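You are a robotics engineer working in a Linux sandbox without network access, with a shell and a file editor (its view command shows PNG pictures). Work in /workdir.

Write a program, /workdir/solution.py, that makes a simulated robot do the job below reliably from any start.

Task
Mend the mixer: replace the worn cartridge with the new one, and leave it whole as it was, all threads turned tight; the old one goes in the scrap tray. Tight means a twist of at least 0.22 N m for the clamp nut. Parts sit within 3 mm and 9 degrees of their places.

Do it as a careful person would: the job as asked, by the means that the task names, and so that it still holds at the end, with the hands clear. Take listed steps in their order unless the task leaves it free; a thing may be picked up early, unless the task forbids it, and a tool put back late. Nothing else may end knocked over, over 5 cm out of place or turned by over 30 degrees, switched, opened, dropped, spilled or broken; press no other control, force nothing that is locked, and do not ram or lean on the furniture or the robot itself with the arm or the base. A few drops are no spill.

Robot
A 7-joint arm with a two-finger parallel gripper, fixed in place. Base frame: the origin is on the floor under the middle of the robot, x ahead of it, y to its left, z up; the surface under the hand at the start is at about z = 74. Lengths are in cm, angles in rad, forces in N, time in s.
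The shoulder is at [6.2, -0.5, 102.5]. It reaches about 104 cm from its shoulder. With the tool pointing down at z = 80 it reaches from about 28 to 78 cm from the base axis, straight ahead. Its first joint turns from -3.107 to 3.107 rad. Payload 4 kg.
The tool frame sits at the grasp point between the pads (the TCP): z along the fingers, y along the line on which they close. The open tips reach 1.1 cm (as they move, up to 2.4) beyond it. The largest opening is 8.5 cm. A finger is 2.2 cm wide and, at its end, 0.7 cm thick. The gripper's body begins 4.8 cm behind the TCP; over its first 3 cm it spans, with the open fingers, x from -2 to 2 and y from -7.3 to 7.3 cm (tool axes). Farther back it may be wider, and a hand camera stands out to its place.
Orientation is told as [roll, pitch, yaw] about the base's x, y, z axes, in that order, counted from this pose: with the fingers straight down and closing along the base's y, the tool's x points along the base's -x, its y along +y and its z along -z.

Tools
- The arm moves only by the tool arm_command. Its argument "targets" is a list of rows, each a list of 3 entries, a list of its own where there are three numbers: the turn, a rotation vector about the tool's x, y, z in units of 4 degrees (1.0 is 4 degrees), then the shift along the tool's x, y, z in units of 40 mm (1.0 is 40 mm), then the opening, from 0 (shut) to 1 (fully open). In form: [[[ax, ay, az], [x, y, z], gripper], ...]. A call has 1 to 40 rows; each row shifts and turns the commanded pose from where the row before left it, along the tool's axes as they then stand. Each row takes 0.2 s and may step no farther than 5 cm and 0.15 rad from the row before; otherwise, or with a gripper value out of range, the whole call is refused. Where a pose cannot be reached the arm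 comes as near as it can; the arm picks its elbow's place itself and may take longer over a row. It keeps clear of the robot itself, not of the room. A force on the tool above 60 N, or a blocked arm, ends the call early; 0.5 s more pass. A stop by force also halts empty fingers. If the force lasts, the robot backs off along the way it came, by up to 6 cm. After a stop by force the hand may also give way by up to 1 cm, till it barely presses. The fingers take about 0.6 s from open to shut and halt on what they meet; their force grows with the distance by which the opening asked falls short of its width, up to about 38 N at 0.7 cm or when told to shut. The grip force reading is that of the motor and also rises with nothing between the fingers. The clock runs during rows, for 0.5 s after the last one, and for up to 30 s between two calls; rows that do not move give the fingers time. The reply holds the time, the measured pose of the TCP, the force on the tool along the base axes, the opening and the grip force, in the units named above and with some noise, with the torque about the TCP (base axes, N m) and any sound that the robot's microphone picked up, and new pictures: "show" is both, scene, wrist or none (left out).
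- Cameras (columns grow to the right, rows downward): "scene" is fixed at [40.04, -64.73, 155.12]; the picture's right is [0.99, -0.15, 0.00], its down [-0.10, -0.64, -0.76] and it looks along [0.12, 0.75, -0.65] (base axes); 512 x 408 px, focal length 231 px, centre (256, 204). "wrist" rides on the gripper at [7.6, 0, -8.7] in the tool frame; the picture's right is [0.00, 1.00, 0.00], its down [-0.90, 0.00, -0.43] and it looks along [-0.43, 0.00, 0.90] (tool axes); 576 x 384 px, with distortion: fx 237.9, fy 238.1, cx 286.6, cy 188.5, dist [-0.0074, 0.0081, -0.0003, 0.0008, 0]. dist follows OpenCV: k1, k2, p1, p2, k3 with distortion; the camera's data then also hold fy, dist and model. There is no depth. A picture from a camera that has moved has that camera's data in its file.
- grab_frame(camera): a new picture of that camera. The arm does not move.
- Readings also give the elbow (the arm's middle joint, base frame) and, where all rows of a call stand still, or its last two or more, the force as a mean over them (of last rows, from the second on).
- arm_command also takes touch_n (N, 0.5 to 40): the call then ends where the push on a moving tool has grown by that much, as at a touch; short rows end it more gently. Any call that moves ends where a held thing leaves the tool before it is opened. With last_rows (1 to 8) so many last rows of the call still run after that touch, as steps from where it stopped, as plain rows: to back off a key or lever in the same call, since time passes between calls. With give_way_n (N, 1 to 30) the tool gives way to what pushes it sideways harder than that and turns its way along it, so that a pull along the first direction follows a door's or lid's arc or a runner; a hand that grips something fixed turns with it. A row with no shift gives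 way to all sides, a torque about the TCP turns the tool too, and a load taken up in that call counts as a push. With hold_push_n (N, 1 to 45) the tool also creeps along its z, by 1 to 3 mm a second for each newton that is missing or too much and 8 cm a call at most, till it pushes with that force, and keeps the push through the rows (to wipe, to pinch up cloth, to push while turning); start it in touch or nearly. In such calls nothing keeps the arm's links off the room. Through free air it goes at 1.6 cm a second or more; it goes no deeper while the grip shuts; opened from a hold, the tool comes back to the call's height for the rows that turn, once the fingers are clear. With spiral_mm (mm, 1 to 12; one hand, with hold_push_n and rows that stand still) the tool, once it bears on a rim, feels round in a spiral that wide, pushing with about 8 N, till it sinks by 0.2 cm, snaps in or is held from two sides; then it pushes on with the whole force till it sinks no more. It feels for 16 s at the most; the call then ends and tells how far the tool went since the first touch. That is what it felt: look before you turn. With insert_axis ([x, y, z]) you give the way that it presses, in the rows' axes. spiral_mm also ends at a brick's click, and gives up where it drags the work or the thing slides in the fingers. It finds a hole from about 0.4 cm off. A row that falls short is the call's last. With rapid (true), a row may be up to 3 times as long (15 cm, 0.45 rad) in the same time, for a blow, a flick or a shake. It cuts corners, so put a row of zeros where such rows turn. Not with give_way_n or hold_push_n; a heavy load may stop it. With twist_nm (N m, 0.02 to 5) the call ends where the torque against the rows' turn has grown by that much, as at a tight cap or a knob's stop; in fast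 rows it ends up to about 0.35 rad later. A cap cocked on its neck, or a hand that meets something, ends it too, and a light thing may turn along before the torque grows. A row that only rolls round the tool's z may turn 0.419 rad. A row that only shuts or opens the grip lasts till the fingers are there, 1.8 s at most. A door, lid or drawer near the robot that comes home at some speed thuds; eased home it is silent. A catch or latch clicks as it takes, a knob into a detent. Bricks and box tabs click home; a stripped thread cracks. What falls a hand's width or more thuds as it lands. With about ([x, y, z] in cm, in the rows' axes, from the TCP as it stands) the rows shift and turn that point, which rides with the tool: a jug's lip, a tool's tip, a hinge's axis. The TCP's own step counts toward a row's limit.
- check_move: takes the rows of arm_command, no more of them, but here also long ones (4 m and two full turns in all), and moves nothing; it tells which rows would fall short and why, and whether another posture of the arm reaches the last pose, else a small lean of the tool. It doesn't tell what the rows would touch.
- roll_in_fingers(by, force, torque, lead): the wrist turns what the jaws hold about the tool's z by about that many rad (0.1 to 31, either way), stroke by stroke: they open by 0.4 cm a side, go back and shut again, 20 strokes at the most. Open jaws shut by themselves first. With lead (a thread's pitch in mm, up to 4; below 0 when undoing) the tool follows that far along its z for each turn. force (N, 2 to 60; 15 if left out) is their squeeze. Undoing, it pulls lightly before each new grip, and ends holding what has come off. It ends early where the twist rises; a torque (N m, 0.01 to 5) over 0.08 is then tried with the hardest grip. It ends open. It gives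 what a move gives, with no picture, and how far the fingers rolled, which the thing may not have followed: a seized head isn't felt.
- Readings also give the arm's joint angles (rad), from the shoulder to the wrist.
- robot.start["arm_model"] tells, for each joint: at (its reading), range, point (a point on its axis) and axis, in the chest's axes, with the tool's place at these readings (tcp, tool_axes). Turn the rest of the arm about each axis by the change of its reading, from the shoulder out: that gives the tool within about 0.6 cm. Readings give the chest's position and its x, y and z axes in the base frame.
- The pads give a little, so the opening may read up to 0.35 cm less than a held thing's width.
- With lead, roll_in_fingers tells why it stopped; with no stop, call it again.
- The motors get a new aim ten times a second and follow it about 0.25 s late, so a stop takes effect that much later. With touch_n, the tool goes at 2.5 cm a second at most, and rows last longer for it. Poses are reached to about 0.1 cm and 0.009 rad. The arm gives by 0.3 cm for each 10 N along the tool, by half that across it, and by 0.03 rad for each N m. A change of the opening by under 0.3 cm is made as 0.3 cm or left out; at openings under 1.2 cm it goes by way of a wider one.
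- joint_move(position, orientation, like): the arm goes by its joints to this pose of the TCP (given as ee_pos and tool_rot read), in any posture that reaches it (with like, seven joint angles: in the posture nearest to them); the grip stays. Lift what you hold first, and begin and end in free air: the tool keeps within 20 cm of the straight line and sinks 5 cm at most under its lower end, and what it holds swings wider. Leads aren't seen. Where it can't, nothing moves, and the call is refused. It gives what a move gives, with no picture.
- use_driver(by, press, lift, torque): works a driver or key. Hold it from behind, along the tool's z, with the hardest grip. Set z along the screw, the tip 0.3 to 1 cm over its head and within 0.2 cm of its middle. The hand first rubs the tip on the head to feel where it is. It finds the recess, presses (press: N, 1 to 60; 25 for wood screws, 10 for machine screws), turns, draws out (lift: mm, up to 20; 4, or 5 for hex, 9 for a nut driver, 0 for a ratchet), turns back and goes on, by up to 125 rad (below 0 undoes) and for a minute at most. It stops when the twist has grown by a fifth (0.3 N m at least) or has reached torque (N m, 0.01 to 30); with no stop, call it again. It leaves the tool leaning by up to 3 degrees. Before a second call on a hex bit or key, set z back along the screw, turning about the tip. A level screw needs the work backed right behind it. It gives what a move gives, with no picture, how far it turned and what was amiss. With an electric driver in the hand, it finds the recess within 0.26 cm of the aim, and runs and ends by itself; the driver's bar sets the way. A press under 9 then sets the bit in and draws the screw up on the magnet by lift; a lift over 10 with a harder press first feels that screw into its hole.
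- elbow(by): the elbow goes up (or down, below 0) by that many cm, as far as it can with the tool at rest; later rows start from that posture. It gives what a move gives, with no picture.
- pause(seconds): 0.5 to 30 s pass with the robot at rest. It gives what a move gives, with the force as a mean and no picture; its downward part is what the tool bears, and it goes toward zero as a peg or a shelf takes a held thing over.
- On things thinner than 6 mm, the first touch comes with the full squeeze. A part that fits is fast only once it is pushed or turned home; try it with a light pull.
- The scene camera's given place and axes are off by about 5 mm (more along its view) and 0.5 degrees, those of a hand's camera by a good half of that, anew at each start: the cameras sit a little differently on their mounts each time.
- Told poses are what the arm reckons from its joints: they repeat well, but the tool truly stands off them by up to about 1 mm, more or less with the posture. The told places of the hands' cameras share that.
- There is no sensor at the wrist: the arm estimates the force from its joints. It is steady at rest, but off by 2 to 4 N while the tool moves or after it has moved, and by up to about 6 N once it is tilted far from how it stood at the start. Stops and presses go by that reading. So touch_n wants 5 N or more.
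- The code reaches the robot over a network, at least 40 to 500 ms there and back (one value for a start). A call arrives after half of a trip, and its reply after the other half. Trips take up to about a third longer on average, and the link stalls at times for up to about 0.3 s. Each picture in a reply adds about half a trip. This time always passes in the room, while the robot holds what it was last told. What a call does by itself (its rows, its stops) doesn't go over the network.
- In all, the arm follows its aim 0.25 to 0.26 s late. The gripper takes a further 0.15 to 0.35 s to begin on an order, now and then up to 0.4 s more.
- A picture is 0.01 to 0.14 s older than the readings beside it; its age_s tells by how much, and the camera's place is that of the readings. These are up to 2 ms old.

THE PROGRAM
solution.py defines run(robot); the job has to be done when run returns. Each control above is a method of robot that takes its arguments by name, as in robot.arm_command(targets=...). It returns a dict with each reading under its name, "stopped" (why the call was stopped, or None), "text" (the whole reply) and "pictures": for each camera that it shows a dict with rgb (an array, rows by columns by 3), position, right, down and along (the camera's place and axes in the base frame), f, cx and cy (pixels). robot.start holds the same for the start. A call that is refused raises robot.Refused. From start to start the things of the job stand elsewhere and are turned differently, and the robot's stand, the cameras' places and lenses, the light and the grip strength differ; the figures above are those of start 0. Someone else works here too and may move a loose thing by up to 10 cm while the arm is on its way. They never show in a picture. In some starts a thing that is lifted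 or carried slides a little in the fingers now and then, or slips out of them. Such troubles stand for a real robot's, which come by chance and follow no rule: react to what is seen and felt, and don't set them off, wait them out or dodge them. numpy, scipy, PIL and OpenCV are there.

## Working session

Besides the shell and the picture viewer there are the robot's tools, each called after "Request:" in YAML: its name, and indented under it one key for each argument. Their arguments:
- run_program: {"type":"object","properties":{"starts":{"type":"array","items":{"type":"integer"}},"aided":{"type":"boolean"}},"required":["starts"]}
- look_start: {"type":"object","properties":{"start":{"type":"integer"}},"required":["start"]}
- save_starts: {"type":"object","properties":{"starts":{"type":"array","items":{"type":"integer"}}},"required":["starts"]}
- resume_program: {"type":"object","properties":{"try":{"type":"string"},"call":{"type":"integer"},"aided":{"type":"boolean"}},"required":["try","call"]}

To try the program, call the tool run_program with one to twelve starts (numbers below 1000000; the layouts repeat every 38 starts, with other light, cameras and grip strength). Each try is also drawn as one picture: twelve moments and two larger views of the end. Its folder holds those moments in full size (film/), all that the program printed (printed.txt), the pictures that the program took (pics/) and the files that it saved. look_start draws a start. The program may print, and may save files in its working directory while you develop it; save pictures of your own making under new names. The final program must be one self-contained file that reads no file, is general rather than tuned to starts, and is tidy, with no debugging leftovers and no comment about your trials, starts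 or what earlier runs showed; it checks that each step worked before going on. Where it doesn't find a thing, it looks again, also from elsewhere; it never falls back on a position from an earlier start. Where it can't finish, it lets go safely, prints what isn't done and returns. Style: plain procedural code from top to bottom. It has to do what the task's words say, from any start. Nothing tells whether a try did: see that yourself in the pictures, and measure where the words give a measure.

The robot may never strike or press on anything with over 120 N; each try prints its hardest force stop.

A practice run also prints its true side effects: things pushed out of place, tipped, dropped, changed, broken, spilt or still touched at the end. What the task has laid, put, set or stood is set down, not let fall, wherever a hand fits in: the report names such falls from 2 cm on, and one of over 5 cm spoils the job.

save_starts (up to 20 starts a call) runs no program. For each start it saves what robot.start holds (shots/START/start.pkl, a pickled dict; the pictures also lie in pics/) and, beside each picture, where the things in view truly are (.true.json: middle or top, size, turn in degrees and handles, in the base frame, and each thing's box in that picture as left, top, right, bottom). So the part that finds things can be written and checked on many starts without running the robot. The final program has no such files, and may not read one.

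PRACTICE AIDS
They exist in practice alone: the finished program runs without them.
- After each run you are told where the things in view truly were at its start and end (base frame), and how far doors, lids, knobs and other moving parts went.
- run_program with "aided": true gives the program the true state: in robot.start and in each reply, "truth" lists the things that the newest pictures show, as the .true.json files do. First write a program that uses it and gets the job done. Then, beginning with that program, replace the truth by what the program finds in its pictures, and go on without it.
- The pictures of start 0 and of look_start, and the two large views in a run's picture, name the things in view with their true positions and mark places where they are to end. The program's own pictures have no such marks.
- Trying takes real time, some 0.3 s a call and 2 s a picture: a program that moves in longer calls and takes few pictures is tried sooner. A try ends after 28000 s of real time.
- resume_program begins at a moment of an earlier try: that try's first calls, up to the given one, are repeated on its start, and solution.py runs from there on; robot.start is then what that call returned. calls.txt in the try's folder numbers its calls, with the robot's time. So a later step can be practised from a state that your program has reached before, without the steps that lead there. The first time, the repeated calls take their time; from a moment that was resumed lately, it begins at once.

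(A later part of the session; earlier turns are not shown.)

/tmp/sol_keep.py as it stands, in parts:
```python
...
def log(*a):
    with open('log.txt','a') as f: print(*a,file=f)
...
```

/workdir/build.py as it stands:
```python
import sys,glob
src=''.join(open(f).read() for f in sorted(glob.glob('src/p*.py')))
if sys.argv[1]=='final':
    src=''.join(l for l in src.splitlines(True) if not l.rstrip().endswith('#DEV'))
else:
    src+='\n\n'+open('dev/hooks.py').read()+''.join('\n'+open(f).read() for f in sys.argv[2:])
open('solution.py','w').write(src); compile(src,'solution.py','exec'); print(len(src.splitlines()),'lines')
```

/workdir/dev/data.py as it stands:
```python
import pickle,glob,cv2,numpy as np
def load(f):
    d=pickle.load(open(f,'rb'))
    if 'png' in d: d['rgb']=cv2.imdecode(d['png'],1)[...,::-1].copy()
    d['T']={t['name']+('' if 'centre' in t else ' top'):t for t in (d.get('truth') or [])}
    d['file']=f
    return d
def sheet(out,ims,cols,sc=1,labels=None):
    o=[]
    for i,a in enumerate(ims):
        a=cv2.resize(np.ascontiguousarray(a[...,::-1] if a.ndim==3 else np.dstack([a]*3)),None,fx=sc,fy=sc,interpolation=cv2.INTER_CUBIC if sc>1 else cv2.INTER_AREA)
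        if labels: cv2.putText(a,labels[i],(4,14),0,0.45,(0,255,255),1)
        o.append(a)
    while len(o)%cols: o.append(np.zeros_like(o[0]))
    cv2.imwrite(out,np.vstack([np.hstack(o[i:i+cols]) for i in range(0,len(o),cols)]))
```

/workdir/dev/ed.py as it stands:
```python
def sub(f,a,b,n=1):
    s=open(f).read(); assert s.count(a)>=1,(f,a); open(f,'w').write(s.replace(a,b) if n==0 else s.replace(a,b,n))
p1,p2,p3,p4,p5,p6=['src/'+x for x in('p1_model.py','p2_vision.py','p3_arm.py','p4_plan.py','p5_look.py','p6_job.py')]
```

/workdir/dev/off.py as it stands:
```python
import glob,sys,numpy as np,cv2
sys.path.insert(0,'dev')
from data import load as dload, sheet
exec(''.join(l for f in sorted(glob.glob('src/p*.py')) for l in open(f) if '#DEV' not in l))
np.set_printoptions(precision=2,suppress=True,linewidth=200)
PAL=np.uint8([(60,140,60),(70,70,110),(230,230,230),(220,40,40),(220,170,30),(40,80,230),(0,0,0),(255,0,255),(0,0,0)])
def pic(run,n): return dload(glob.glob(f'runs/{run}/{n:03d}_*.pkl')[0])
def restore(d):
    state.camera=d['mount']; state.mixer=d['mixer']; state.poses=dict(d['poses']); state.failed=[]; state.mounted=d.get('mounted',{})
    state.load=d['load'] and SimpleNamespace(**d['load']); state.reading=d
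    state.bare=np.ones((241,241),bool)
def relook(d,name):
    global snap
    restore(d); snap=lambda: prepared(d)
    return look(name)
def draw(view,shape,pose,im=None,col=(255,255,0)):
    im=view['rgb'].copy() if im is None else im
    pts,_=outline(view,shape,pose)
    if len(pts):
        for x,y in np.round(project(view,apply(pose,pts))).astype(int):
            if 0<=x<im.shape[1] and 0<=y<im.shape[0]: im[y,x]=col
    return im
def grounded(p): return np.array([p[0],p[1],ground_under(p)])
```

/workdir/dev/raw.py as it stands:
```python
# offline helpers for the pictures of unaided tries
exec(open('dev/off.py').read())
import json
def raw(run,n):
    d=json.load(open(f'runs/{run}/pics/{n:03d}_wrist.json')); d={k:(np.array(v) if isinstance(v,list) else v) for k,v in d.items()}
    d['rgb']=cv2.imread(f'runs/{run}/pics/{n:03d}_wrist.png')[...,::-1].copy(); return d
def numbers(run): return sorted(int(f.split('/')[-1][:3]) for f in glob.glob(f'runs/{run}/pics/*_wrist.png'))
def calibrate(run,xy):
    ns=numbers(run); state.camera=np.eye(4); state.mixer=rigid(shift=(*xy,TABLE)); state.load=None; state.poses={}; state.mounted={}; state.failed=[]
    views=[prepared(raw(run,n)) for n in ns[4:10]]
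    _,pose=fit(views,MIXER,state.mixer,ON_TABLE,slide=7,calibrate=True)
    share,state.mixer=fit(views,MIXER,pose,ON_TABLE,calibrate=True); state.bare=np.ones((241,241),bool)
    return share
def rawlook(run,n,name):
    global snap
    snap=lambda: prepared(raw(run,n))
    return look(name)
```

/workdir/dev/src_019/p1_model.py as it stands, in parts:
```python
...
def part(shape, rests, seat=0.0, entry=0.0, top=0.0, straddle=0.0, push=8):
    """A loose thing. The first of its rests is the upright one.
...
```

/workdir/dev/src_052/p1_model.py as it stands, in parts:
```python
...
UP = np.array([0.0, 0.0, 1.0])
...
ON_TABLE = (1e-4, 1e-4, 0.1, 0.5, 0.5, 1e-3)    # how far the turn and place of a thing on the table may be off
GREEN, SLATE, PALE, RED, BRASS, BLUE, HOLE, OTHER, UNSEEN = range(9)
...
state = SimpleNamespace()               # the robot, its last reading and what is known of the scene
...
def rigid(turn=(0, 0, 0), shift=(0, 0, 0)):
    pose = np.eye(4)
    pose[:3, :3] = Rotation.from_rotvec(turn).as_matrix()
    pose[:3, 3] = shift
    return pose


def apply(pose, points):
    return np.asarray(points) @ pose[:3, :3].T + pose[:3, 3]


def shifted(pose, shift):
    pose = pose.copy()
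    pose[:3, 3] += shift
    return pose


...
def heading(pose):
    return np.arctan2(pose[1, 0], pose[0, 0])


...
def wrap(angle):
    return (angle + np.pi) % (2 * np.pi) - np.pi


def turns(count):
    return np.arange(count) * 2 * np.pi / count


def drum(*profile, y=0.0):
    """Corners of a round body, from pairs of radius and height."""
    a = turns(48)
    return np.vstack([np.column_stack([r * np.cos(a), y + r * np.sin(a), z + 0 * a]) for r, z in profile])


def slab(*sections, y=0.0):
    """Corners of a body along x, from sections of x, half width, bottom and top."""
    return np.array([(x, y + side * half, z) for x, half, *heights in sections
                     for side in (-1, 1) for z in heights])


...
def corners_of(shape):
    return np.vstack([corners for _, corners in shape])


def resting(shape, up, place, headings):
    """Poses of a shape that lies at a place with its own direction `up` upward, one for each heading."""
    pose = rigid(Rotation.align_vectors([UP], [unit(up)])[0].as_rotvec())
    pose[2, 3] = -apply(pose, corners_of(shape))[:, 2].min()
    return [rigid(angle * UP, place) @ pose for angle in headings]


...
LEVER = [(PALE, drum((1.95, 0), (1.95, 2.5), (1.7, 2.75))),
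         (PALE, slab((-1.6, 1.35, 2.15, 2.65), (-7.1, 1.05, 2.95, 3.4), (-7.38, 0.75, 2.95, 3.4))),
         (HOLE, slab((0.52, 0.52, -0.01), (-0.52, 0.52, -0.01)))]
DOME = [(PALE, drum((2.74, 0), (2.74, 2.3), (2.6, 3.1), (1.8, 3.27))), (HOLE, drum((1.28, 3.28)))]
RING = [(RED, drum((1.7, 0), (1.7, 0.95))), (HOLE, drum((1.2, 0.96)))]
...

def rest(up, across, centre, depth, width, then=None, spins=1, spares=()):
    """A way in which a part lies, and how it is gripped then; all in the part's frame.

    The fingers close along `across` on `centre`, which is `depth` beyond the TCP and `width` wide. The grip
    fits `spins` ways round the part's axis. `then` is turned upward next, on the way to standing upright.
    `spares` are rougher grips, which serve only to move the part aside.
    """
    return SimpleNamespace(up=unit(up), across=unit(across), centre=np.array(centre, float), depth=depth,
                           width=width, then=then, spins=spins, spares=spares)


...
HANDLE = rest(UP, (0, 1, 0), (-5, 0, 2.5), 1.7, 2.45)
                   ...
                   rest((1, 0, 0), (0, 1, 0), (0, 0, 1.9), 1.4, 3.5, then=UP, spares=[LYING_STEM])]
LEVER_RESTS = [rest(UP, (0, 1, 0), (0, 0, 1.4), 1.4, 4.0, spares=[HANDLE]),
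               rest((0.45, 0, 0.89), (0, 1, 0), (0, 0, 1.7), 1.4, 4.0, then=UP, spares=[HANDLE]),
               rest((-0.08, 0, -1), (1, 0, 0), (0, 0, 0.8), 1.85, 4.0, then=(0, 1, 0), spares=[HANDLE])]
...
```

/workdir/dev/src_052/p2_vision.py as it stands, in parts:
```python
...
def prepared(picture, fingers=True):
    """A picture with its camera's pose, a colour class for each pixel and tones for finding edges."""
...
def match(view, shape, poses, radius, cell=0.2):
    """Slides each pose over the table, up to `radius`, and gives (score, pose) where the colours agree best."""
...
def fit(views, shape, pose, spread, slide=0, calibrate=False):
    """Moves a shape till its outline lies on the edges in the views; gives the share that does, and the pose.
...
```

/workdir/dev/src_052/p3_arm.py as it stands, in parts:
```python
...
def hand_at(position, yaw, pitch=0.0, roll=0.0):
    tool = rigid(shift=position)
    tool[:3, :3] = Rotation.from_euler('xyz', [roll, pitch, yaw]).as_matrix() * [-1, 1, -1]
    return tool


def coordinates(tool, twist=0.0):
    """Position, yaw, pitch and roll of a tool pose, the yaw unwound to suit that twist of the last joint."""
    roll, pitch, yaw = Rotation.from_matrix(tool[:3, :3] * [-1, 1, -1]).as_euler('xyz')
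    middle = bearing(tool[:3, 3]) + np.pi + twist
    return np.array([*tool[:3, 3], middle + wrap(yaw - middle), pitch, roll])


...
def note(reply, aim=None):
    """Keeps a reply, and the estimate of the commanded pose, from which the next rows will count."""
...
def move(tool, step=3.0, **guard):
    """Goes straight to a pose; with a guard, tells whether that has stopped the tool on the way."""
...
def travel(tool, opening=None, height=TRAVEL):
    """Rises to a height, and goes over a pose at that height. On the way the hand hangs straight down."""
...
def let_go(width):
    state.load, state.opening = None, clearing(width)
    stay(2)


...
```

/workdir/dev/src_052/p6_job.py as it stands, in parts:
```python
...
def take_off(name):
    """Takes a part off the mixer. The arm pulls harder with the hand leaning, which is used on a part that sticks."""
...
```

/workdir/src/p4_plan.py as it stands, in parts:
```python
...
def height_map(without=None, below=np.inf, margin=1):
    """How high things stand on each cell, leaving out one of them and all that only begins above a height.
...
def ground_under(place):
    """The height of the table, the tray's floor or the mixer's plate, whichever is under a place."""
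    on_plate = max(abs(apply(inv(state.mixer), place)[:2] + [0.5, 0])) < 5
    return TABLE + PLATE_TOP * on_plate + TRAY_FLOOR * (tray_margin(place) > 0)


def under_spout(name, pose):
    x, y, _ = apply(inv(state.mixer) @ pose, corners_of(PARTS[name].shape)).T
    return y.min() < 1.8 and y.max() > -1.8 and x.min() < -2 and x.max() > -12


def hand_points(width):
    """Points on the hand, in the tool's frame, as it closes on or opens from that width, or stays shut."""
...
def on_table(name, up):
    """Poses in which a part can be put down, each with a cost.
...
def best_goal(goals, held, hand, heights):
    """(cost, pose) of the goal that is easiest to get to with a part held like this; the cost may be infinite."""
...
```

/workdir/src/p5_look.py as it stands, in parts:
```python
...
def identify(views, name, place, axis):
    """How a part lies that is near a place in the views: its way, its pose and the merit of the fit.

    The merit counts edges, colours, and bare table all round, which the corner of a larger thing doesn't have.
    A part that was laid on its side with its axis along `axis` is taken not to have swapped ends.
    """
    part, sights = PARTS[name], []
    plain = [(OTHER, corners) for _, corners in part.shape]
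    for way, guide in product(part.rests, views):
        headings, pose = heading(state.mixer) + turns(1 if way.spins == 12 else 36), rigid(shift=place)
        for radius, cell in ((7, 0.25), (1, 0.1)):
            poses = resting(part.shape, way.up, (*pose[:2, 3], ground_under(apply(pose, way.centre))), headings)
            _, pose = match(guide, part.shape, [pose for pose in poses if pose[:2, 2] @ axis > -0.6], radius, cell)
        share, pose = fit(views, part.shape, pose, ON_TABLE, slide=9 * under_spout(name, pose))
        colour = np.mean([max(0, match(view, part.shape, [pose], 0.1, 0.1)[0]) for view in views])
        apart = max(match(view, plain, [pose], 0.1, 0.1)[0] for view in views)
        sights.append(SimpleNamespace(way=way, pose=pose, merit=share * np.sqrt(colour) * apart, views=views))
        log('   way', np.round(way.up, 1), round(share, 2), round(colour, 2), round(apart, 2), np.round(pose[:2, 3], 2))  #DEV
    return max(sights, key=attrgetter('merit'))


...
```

View /tmp/a.png

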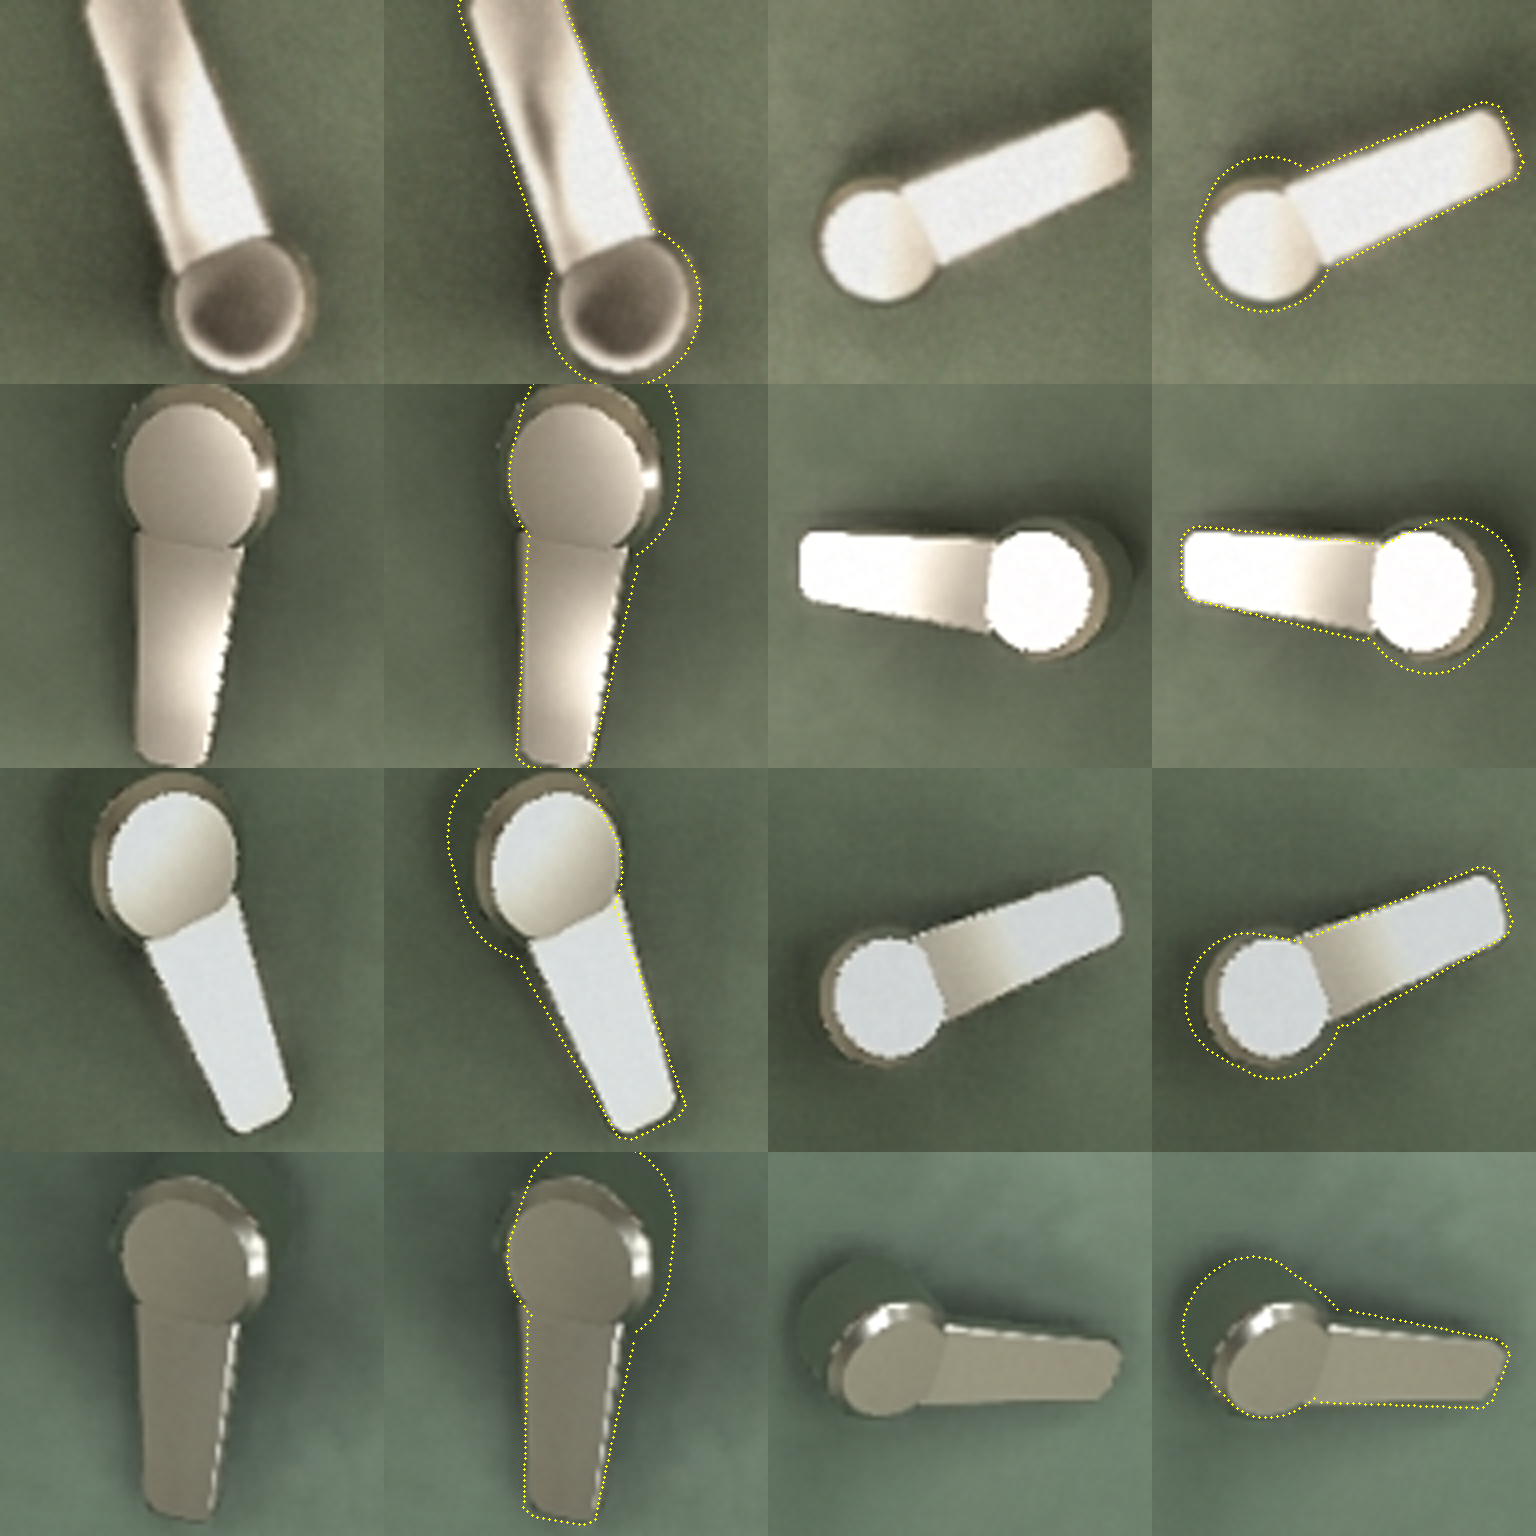

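```bash
cd /workdir && cat > dev/face.py <<'E'
exec(open('dev/off.py').read())
import re,pickle,os
if not os.path.exists('dev/levers.pkl'):
    cases=[]
    for run in sorted(r[5:] for r in glob.glob('runs/0[234]*') if r[5:8]>='021'):
        try: L=open(f'runs/{run}/log.txt').read().split('\n')
        except OSError: continue
        pics=[]; seen=set()
        for l in L:
            if m:=re.match(r'\s+\. picture (\d+) look_from-inspect',l): pics.append(int(m[1]))
            if (m:=re.match(r'\s+\. picture (\d+) pick_up',l)) and cases and cases[-1]['run']==run and cases[-1]['ns'][1]==int(m[1])-1: cases[-1]['hover']=int(m[1])
            if (m:=re.match(r'SIGHT lever merit (\S+) up \[(.*?)\] \[(.*?)\] err \[(.*?)\].*tilt (\d+)',l)):
                place=np.array([*map(float,m[3].split()),74]); err=norm([*map(float,m[4].split())][:2])
                if err>2.5 or not glob.glob(f'runs/{run}/{pics[-1]:03d}_*.pkl'): continue
                d=pic(run,pics[-1]); key=tuple(np.round(place[:2]/2))+(m[5],len(d.get('mounted',{})),'new cartridge' in d.get('mounted',{}))
                if key in seen: continue
                seen.add(key); t=[t for t in d['truth'] if t['name']=='mixer lever'][0]
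                cases.append(dict(run=run,ns=pics[-2:],place=place,tilt=int(m[5]),merit=float(m[1]),t=t))
    pickle.dump(cases,open('dev/levers.pkl','wb'))
cases=pickle.load(open('dev/levers.pkl','rb'))
K=corners_of(LEVER); MID=(K.min(0)+K.max(0))/2
def true_pose(c,up):
    p=resting(LEVER,up,(0,0,74),[np.radians(c['t']['yaw']+90)])[0]
    return shifted(p,(np.array(c['t']['centre'])-apply(p,MID))*[1,1,0])
E
cat > /tmp/t.py <<'E'
exec(open('dev/face.py').read())
import collections
print(collections.Counter(c['tilt'] for c in cases), sum('hover' in c for c in cases))
up=[c for c in cases if c['tilt']==0 and abs(c['t']['centre'][2]-75.75)<0.11][::14]; tp=[c for c in cases if c['tilt']==28]
print(len(up),len(tp))
data=[]
for c in up+tp:
    ds=[pic(c['run'],n) for n in c['ns']]; data.append((c,ds[1]['mount'],[relook(d,'lever') for d in ds]))
def face(q): return [(PALE,drum((q[0],q[1]))),(PALE,slab((-1,q[2],q[3]),(q[7]+0.3,q[4],q[5]),(q[7],q[6],q[5])))]
def score(q):
    out=[]
    for c,cam,views in data:
        state.camera=cam; out.append(fit(views,face(q),true_pose(c,UP if c['tilt']==0 else (0.45,0,0.89)),ON_TABLE)[0])
    return np.mean(out[:len(up)]),np.mean(out[len(up):])
q=np.array([1.6,2.8,1.25,2.65,0.98,3.42,0.7,-7.35]); import time; t0=time.time(); best=score(q); print(best,time.time()-t0)
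for step in (0.1,0.1,0.05,0.05,0.03):
    for i in range(len(q)):
        for s in (step,-step):
            if time.time()-t0>450: break
            r=q.copy(); r[i]+=s; v=score(r)
            if sum(v)>sum(best): q,best=r,v; break
    print(q,best,flush=True)
E
timeout 575 python /tmp/t.py
```

```text
Counter({0: 218, 175: 31, 90: 27, 28: 7, 15: 1, 89: 1}) 130
16 7
(np.float32(0.7166559), np.float32(0.79475456)) 0.47199487686157227
[ 1.6   2.9   1.35  2.55  0.98  3.32  0.8  -7.35] (np.float32(0.7496383), np.float32(0.83056444))
[ 1.6   2.8   1.35  2.55  0.98  3.22  0.7  -7.35] (np.float32(0.767496), np.float32(0.82796794))
[ 1.6   2.75  1.35  2.6   0.98  3.22  0.7  -7.35] (np.float32(0.7697509), np.float32(0.83257866))
[ 1.6   2.7   1.35  2.55  0.98  3.22  0.65 -7.4 ] (np.float32(0.7619327), np.float32(0.85538995))
[ 1.57  2.67  1.35  2.55  0.98  3.22  0.65 -7.4 ] (np.float32(0.77177775), np.float32(0.85025775))
```

```bash
cd /workdir && cat > /tmp/t.py <<'E'
exec(open('dev/face.py').read())
FACE=[(PALE,drum((1.6,2.75))),(PALE,slab((-1,1.35,2.6),(-7.05,0.98,3.25),(-7.35,0.7,3.25)))]
up=sorted([c for c in cases if c['tilt']==0],key=lambda c:c['merit'])
todo=(up[:14]+up[14::4]+[c for c in cases if c['tilt']])[int(sys.argv[1])::2]
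for c in todo:
    ds=[pic(c['run'],n) for n in c['ns']]; views=[relook(d,'lever') for d in ds]; c['res']=[]
    for way,shape in [(w,LEVER) for w in LEVER_RESTS]+[(w,FACE) for w in LEVER_RESTS[:2]]:
        r=[]
        for guide in views:
            headings, pose = heading(state.mixer) + turns(36), rigid(shift=c['place'])
            for radius, cell in ((7, 0.25), (1, 0.1)):
                poses = resting(LEVER, way.up, (*pose[:2, 3], ground_under(apply(pose, way.centre))), headings)
                _, pose = match(guide, shape, poses, radius, cell)
            share, pose = fit(views, shape, pose, ON_TABLE, slide=9 * under_spout('lever', pose))
            colour = np.mean([max(0, match(view, shape, [pose], 0.1, 0.1)[0]) for view in views])
            r.append((share*np.sqrt(colour),share,pose))
        c['res'].append(max(r,key=itemgetter(0)))
pickle.dump(todo,open(f'/tmp/o{sys.argv[1]}.pkl','wb'))
E
export OMP_NUM_THREADS=1; (timeout 570 python /tmp/t.py 0 & timeout 570 python /tmp/t.py 1; wait); cat > /tmp/r.py <<'E'
exec(open('dev/face.py').read())
O=[o for k in '01' for o in pickle.load(open(f'/tmp/o{k}.pkl','rb'))]
for nm,sel in dict(body=[[0],[1],[2],[3,4]],face=[[5],[6],[2],[3,4]],both=[[0,5],[1,6],[2],[3,4]],tipface=[[0],[6],[2],[3,4]]).items():
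    print(nm)
    for k,tilt in enumerate((0,28,175,90)):
        S=[o for o in O if abs(o['tilt']-tilt)<6]; m=[];mar=[];e=[];y=[]
        for o in S:
            b=[max((o['res'][j] for j in js),key=itemgetter(0)) for js in sel]
            m.append(b[k][0]); mar.append(b[k][0]-max(x[0] for j,x in enumerate(b) if j!=k)); e.append(norm((apply(b[k][2],MID)-o['t']['centre'])[:2])); y.append(abs(np.degrees(wrap(heading(b[k][2])-np.radians(o['t']['yaw']+90)))))
        print('  tilt',tilt,len(S),'merit min %.2f med %.2f'%(min(m),np.median(m)),'margins',np.sort(mar)[:5],'med %.2f'%np.median(mar),'err med %.3f p90 %.2f max %.2f'%(np.median(e),np.percentile(e,90),max(e)),'yaw p90 %.1f'%np.percentile(y,90))
E
python /tmp/r.py
```

```text
body
  tilt 0 65 merit min 0.43 med 0.75 margins [-0.02  0.13  0.15  0.16  0.16] med 0.27 err med 0.097 p90 0.15 max 0.25 yaw p90 1.0
  tilt 28 7 merit min 0.36 med 0.45 margins [-0.01 -0.01  0.02  0.03  0.04] med 0.03 err med 0.236 p90 0.28 max 0.29 yaw p90 5.5
  tilt 175 31 merit min 0.35 med 0.77 margins [0.03 0.07 0.07 0.09 0.13] med 0.24 err med 0.071 p90 0.15 max 0.16 yaw p90 179.9
  tilt 90 28 merit min 0.18 med 0.47 margins [0.03 0.11 0.13 0.13 0.15] med 0.27 err med 0.171 p90 0.51 max 0.90 yaw p90 90.8
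face
  tilt 0 65 merit min 0.54 med 0.73 margins [-0.    0.06  0.11  0.12  0.16] med 0.28 err med 0.131 p90 0.30 max 0.90 yaw p90 1.3
  tilt 28 7 merit min 0.73 med 0.80 margins [0.29 0.29 0.29 0.31 0.32] med 0.31 err med 0.273 p90 0.59 max 0.63 yaw p90 5.0
  tilt 175 31 merit min 0.35 med 0.77 margins [0.01 0.11 0.13 0.15 0.16] med 0.29 err med 0.071 p90 0.15 max 0.16 yaw p90 179.9
  tilt 90 28 merit min 0.18 med 0.47 margins [-0.06  0.    0.    0.01  0.05] med 0.19 err med 0.171 p90 0.51 max 0.90 yaw p90 90.8
both
  tilt 0 65 merit min 0.61 med 0.77 margins [0.16 0.18 0.18 0.19 0.19] med 0.28 err med 0.097 p90 0.17 max 0.25 yaw p90 1.2
  tilt 28 7 merit min 0.73 med 0.80 margins [0.29 0.29 0.29 0.31 0.32] med 0.31 err med 0.273 p90 0.59 max 0.63 yaw p90 5.0
  tilt 175 31 merit min 0.35 med 0.77 margins [0.01 0.03 0.07 0.07 0.09] med 0.24 err med 0.071 p90 0.15 max 0.16 yaw p90 179.9
  tilt 90 28 merit min 0.18 med 0.47 margins [-0.06  0.    0.    0.01  0.05] med 0.19 err med 0.171 p90 0.51 max 0.90 yaw p90 90.8
tipface
  tilt 0 65 merit min 0.43 med 0.75 margins [-0.11  0.03  0.03  0.04  0.07] med 0.30 err med 0.097 p90 0.15 max 0.25 yaw p90 1.0
  tilt 28 7 merit min 0.73 med 0.80 margins [0.35 0.37 0.38 0.39 0.41] med 0.39 err med 0.273 p90 0.59 max 0.63 yaw p90 5.0
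  tilt 175 31 merit min 0.35 med 0.77 margins [0.01 0.03 0.07 0.07 0.11] med 0.26 err med 0.071 p90 0.15 max 0.16 yaw p90 179.9
  tilt 90 28 merit min 0.18 med 0.47 margins [-0.06  0.    0.05  0.05  0.05] med 0.21 err med 0.171 p90 0.51 max 0.90 yaw p90 90.8
```

```bash
cd /workdir && python - <<'E'
exec(open('dev/ed.py').read())
sub(p1,'''DOME = [''','''LEVER_TOP = [(PALE, drum((1.6, 2.75))), (PALE, slab((-1, 1.35, 2.6), (-7.05, 0.98, 3.25), (-7.35, 0.7, 3.25)))]
DOME = [''')
sub(p1,'''spins=1, spares=()):''','''spins=1, spares=(), face=None):''')
sub(p1,'''    `spares` are rougher grips, which serve only to move the part aside.
''','''    `spares` are rougher grips, which serve only to move the part aside. `face` is all that shows of a chrome
    part when its sides mirror the table.
''')
sub(p1,'''spins=spins, spares=spares)''','''spins=spins, spares=spares, face=face)''')
sub(p1,'''(0, 0, 1.4), 1.4, 4.0, spares=[HANDLE]),''','''(0, 0, 1.4), 1.4, 4.0, spares=[HANDLE], face=LEVER_TOP),''')
sub(p1,'''then=UP, spares=[HANDLE]),''','''then=UP, spares=[HANDLE], face=LEVER_TOP),''')
sub(p5,'''    for way, guide in product(part.rests, views):
''','''    looks = [(way, part.shape, 1) for way in part.rests] + [(way, way.face, 0.8) for way in part.rests if way.face]
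    for (way, shape, trust), guide in product(looks, views):
''')
sub(p5,'match(guide, part.shape,','match(guide, shape,')
sub(p5,'fit(views, part.shape, pose, ON_TABLE, slide=9','fit(views, shape, pose, ON_TABLE, slide=9')
sub(p5,'match(view, part.shape, [pose], 0.1, 0.1)','match(view, shape, [pose], 0.1, 0.1)')
sub(p5,'merit=share * np.sqrt(colour) * apart','merit=trust * share * np.sqrt(colour) * apart')
E
sed -i "s/^O=\(.*\)$/O=\1\nfor o in O: o['res'][5:]=[(0.8*a,b,c) for a,b,c in o['res'][5:]]/" /tmp/r.py; python /tmp/r.py | grep -A4 both
cat > /tmp/t.py <<'E'
exec(open('dev/face.py').read())
O=[o for k in '01' for o in pickle.load(open(f'/tmp/o{k}.pkl','rb'))]
for o in O:
    k=0 if o['tilt']==0 else 1
    if o['tilt'] in(0,28) and 0.8*o['res'][5+k][0]>o['res'][k][0]:
        views=[relook(pic(o['run'],n),'lever') for n in o['ns']]; s=identify(views,'lever',o['place'],np.zeros(2))
        print(o['run'],o['tilt'],'%.2f'%s.merit,s.way.up,(apply(s.pose,MID)-o['t']['centre'])[:2],end=' ')
        if k:
            sh,p=fit(views,LEVER_TOP,s.pose,(0.1,0.1,0.1,0.5,0.5,0.2)); print('free %.2f'%sh,p[2,:3],end=' ')
        if 'hover' in o:
            v=prepared(pic(o['run'],o['hover']))
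            for shape in (LEVER,LEVER_TOP): print('hover %.2f'%fit([v],shape,s.pose,ON_TABLE)[0],(apply(fit(views+[v],shape,s.pose,ON_TABLE)[1],MID)-o['t']['centre'])[:2],end=' ')
        print()
exec(open('dev/raw.py').read())
for run,xy,ns,place in (('051_start8023',(62.5,19),(309,311),(63,50)),('052_start8034',(67.5,19),(71,73),None)):
    calibrate(run,xy); views=[rawlook(run,n,'lever') for n in ns]
    s=identify(views,'lever',np.array([*(place or views[0]['position'][:2]),74.]),np.zeros(2)); print(run,s.merit,s.way.up)
E
python /tmp/t.py
```

```text
both
  tilt 0 65 merit min 0.57 med 0.75 margins [0.13 0.15 0.16 0.18 0.21] med 0.27 err med 0.094 p90 0.15 max 0.25 yaw p90 1.0
  tilt 28 7 merit min 0.59 med 0.64 margins [0.2  0.2  0.22 0.23 0.24] med 0.23 err med 0.273 p90 0.59 max 0.63 yaw p90 5.0
  tilt 175 31 merit min 0.35 med 0.77 margins [0.03 0.07 0.07 0.08 0.09] med 0.24 err med 0.071 p90 0.15 max 0.16 yaw p90 179.9
  tilt 90 28 merit min 0.18 med 0.47 margins [-0.01  0.06  0.08  0.08  0.1 ] med 0.24 err med 0.171 p90 0.51 max 0.90 yaw p90 90.8
031_start12 0 0.56 [0. 0. 1.] [0.06 0.03] 
031_start16 28 0.59 [0.45 0.   0.89] [0.52 0.2 ] free 0.78 [ 0.43 -0.02  0.9 ] 
033_start5008 28 0.68 [0.45 0.   0.89] [-0.07  0.22] free 0.94 [ 0.44 -0.06  0.9 ] 
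049_start22 28 0.59 [0.45 0.   0.89] [0.12 0.11] free 0.80 [ 0.44 -0.06  0.9 ] 
049_start26 28 0.68 [0.45 0.   0.89] [ 0.12 -0.27] free 0.93 [0.44 0.05 0.9 ] 
043_start6003 0 0.72 [0. 0. 1.] [ 0.07 -0.1 ] 
043_start5038 0 0.68 [0. 0. 1.] [-0.05 -0.07] 
043_start7001 0 0.66 [0. 0. 1.] [-0.13 -0.01] 
031_start16 28 0.60 [0.45 0.   0.89] [0.58 0.23] free 0.78 [ 0.44 -0.03  0.9 ] 
033_start5008 28 0.71 [0.45 0.   0.89] [-0.05  0.24] free 0.98 [ 0.44 -0.07  0.89] 
049_start26 28 0.64 [0.45 0.   0.89] [ 0.09 -0.26] free 0.91 [0.44 0.05 0.9 ] 
051_start8023 0.4341655661933416 [0.45 0.   0.89]
052_start8034 0.5780058941315623 [0.45 0.   0.89]
```

```bash
cd /workdir && cat > dev/x_lever.py <<'E'
# experiment: only the lever; it is let go over its parking place from random heights and has to be fitted again
_persist=persist
def persist(step,*names):
    if step in (find_mixer,gauge_height) or names in (('scrap tray',),('new cartridge',)): return _persist(step,*names)
    rng=np.random.default_rng(int(abs(state.robot.start['ee_pos'][1])*100))
    for k in range(4):
        take_off('lever'); load=state.load
        _,goal=best_goal(on_table('lever',UP),load.held,hand_points(load.width),height_map())
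        tool=goal@inv(load.held); travel(tool); h=rng.uniform(1,9)
        c=coordinates(tool); move(hand_at(c[:3]+(h+2)*UP,c[3]+rng.uniform(-1.2,1.2),rng.choice([0.0,0.35,0.35,0.25])))
        let_go(4); note(state.robot.pause(seconds=3)); log('DROP',h); t0=state.reading['time_s']
        ok=_persist(install,'lever'); print('round',k,ok,round(state.reading['time_s']-t0))
        if not ok: break
    return False
E
python build.py dev dev/x_lever.py
```

```text
1355 lines
```

Request:
run_program:
  starts: [8023,8034,16,5008,22,26,12,8007]
  aided: true

```text
start 8023: the program ran to its end; ended at 3657 s after 1515 calls; force stops 0; side effects: none; picture: runs/053_start8023/film.png
truly, at the start (base frame, cm): new cartridge middle [64.3, 2.6, 77.9], turned 164.0 degrees; mixer lever middle [59.7, 19.0, 88.6], turned -90.0 degrees; trim dome middle [62.5, 19.0, 85.2], turned -90.0 degrees; scrap tray top [52.6, 0.2, 74.4], turned 97.0 degrees
truly, at the end (base frame, cm): new cartridge middle [64.3, 2.6, 77.9], turned 164.0 degrees; mixer lever middle [72.8, 60.3, 75.3], turned -58.0 degrees; trim dome middle [62.5, 19.0, 85.2], turned -90.0 degrees; scrap tray top [52.6, 0.2, 74.4], turned 97.0 degrees; scrap tray middle [52.6, 0.2, 75.5], turned 97.0 degrees; mixer leaflet middle [82.7, 25.5, 87.3], turned -87.0 degrees
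round 0 True 435
Setback: the lever has slipped.
round 1 True 242
Setback: the lever has slipped.
Setback: the lever is not in sight.
Setback: the lever is not in sight.
Setback: the lever is not in sight.
Setback: the lever is not in sight.
Setback: the lever is not in sight.
Setback: the lever is not in sight.
Setback: the lever is not in sight.
Setback: the lever is not in sight.
Setback: the lever is not in sight.
Setback: the lever is not in sight.
Setback: the lever is not in sight.
Setback: the lever is not in sight.
Setback: the lever is not in sight.
Setback: the lever is not in sight.
Setback: the lever is not in sight.
round 2 False 2856
Not done: take off the lever, take off the trim dome, measure the opened mixer, take off the limit ring, unscrew the clamp nut, scrap the worn cartridge, fit the new cartridge, screw the clamp nut tight, fit the limit ring, fit the trim dome, fit the lever.

start 8034: the program ran to its end; ended at 1212 s after 554 calls; force stops 0; side effects: none; picture: runs/053_start8034/film.png
truly, at the start (base frame, cm): new cartridge middle [53.5, 13.3, 77.9], turned 97.0 degrees; mixer lever middle [64.7, 19.0, 88.6], turned -90.0 degrees; trim dome middle [67.5, 19.0, 85.2], turned -90.0 degrees; scrap tray top [65.5, -11.0, 74.4], turned -90.0 degrees
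truly, at the end (base frame, cm): new cartridge middle [53.5, 13.3, 77.9], turned 97.0 degrees; mixer lever middle [64.7, 19.1, 88.6], turned -90.0 degrees; trim dome middle [67.5, 19.0, 85.2], turned -90.0 degrees; scrap tray top [65.5, -11.0, 74.4], turned -90.0 degrees; scrap tray middle [65.5, -11.0, 75.5], turned -90.0 degrees
round 0 True 183
round 1 True 62
Setback: the lever has slipped.
Setback: the lever does not go in.
round 2 True 682
round 3 True 145
Not done: take off the lever, take off the trim dome, measure the opened mixer, take off the limit ring, unscrew the clamp nut, scrap the worn cartridge, fit the new cartridge, screw the clamp nut tight, fit the limit ring, fit the trim dome, fit the lever.

start 16: the program ran to its end; ended at 1080 s after 478 calls; force stops 0; side effects: none; picture: runs/053_start16/film.png
truly, at the start (base frame, cm): new cartridge middle [53.5, 13.3, 77.9], turned 97.0 degrees; mixer lever middle [64.7, 19.0, 88.6], turned -90.0 degrees; trim dome middle [67.5, 19.0, 85.2], turned -90.0 degrees; scrap tray top [65.5, -11.0, 74.4], turned -90.0 degrees
truly, at the end (base frame, cm): new cartridge middle [53.5, 13.3, 77.9], turned 97.0 degrees; mixer lever middle [64.7, 19.1, 88.6], turned -90.0 degrees; trim dome middle [67.5, 19.0, 85.2], turned -90.0 degrees; scrap tray top [65.5, -11.0, 74.4], turned -90.0 degrees; scrap tray middle [65.5, -11.0, 75.5], turned -90.0 degrees
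round 0 True 318
round 1 True 191
round 2 True 316
round 3 True 104
Not done: take off the lever, take off the trim dome, measure the opened mixer, take off the limit ring, unscrew the clamp nut, scrap the worn cartridge, fit the new cartridge, screw the clamp nut tight, fit the limit ring, fit the trim dome, fit the lever.

start 5008: the program ran to its end; ended at 635 s after 298 calls; force stops 0; side effects: none; picture: runs/053_start5008/film.png
truly, at the start (base frame, cm): new cartridge middle [41.4, -13.4, 77.9], turned -29.0 degrees; mixer lever middle [59.7, 4.0, 88.6], turned -90.0 degrees; trim dome middle [62.5, 4.0, 85.2], turned -90.0 degrees; scrap tray top [67.7, -16.1, 74.4], turned -178.0 degrees
truly, at the end (base frame, cm): new cartridge middle [41.4, -13.4, 77.9], turned -29.0 degrees; mixer lever middle [59.7, 4.1, 88.6], turned -90.0 degrees; trim dome middle [62.5, 4.0, 85.2], turned -90.0 degrees; scrap tray middle [67.7, -16.1, 75.5], turned -178.0 degrees
Setback: something lies where the lever was to go.
Setback: the lever is no longer where it was.
round 0 True 148
round 1 True 203
round 2 True 66
round 3 True 72
Not done: take off the lever, take off the trim dome, measure the opened mixer, take off the limit ring, unscrew the clamp nut, scrap the worn cartridge, fit the new cartridge, screw the clamp nut tight, fit the limit ring, fit the trim dome, fit the lever.

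start 22: the program ran to its end; ended at 1126 s after 553 calls; force stops 0; side effects: none; picture: runs/053_start22/film.png
truly, at the start (base frame, cm): new cartridge middle [61.4, 12.4, 77.9], turned 102.0 degrees; mixer lever middle [69.7, 19.0, 88.6], turned -90.0 degrees; trim dome middle [72.5, 19.0, 85.2], turned -90.0 degrees; scrap tray top [70.5, -11.0, 74.4], turned -90.0 degrees
truly, at the end (base frame, cm): new cartridge middle [61.4, 12.4, 77.9], turned 102.0 degrees; mixer lever middle [46.8, 36.9, 75.6], turned 29.0 degrees; trim dome middle [72.5, 19.0, 85.2], turned -90.0 degrees; scrap tray top [70.5, -11.0, 74.4], turned -90.0 degrees
round 0 True 63
round 1 True 296
round 2 True 332
Setback: the arm does not get to its aim.
Setback: the arm does not get to its aim.
Setback: the arm does not get to its aim.
Setback: the arm does not get to its aim.
Setback: the arm does not get to its aim.
Setback: the arm does not get to its aim.
Setback: the arm does not get to its aim.
Setback: the arm does not get to its aim.
Setback: the arm does not get to its aim.
Setback: the arm does not get to its aim.
Setback: the arm does not get to its aim.
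Setback: the arm does not get to its aim.
Setback: the arm does not get to its aim.
Setback: the arm does not get to its aim.
round 3 False 281
The hand may not be clear: the arm does not get to its aim.
Not done: take off the lever, take off the trim dome, measure the opened mixer, take off the limit ring, unscrew the clamp nut, scrap the worn cartridge, fit the new cartridge, screw the clamp nut tight, fit the limit ring, fit the trim dome, fit the lever.

start 26: the program crashed; ended at 166 s after 79 calls; force stops 0; side effects: none; picture: runs/053_start26/film.png
truly, at the start (base frame, cm): new cartridge middle [63.1, 4.8, 77.9], turned -141.0 degrees; mixer lever middle [69.7, 9.0, 88.6], turned -90.0 degrees; trim dome middle [72.5, 9.0, 85.2], turned -90.0 degrees; scrap tray top [73.4, -15.8, 74.4], turned 143.0 degrees
truly, at the end (base frame, cm): new cartridge middle [63.1, 4.8, 77.9], turned -141.0 degrees; mixer lever middle [71.8, -18.9, 75.7], turned -130.0 degrees; trim dome middle [72.5, 9.0, 85.2], turned -90.0 degrees; scrap tray top [73.7, -16.0, 74.4], turned 145.0 degrees; scrap tray middle [73.7, -16.0, 75.5], turned 145.0 degrees
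round 0 True 62
Traceback (most recent call last):
  File "solution.py", line 1276, in run
    while steps and persist(*steps[0][1:]):
                    ~~~~~~~^^^^^^^^^^^^^^^
  File "solution.py", line 1350, in persist
    tool=goal@inv(load.held); travel(tool); h=rng.uniform(1,9)
                              ~~~~~~^^^^^^
  File "solution.py", line 505, in travel
    move(aloft(tool, height))
    ~~~~^^^^^^^^^^^^^^^^^^^^^
  File "solution.py", line 446, in move
    stopped = command([inv(a) @ b for a, b in zip(poses, poses[1:])], poses[-1], **guard)
  File "solution.py", line 434, in command
    raise Setback(f'the {load.name} has slipped')
<run_path>.Setback: the lever has slipped

start 12: the program ran to its end; ended at 854 s after 384 calls; force stops 0; side effects: none; picture: runs/053_start12/film.png
truly, at the start (base frame, cm): new cartridge middle [63.3, -12.3, 77.9], turned 132.0 degrees; mixer lever middle [69.7, -1.0, 88.6], turned -90.0 degrees; trim dome middle [72.5, -1.0, 85.2], turned -90.0 degrees; scrap tray top [70.5, -31.0, 74.4], turned -90.0 degrees
truly, at the end (base frame, cm): new cartridge middle [63.3, -12.3, 77.9], turned 132.0 degrees; mixer lever middle [69.7, -1.0, 88.6], turned -90.0 degrees; trim dome middle [72.5, -1.0, 85.2], turned -90.0 degrees; scrap tray top [70.5, -31.0, 74.4], turned -90.0 degrees
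round 0 True 193
round 1 True 193
round 2 True 255
round 3 True 60
Not done: take off the lever, take off the trim dome, measure the opened mixer, take off the limit ring, unscrew the clamp nut, scrap the worn cartridge, fit the new cartridge, screw the clamp nut tight, fit the limit ring, fit the trim dome, fit the lever.

start 8007: the program ran to its end; ended at 1906 s after 810 calls; force stops 0; side effects: none; picture: runs/053_start8007/film.png
truly, at the start (base frame, cm): new cartridge middle [60.8, 0.6, 77.9], turned 57.0 degrees; mixer lever middle [59.7, 14.0, 88.6], turned -90.0 degrees; trim dome middle [62.5, 14.0, 85.2], turned -90.0 degrees; scrap tray top [60.5, -16.0, 74.4], turned -90.0 degrees
truly, at the end (base frame, cm): new cartridge middle [60.8, 0.6, 77.9], turned 57.0 degrees; mixer lever middle [59.7, 14.0, 88.6], turned -90.0 degrees; trim dome middle [62.5, 14.0, 85.2], turned -90.0 degrees; scrap tray top [60.5, -16.0, 74.4], turned -90.0 degrees; scrap tray middle [60.5, -16.0, 75.5], turned -90.0 degrees
round 0 True 525
round 1 True 332
Setback: the lever has slipped.
round 2 True 589
round 3 True 311
Not done: take off the lever, take off the trim dome, measure the opened mixer, take off the limit ring, unscrew the clamp nut, scrap the worn cartridge, fit the new cartridge, screw the clamp nut tight, fit the limit ring, fit the trim dome, fit the lever.
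```

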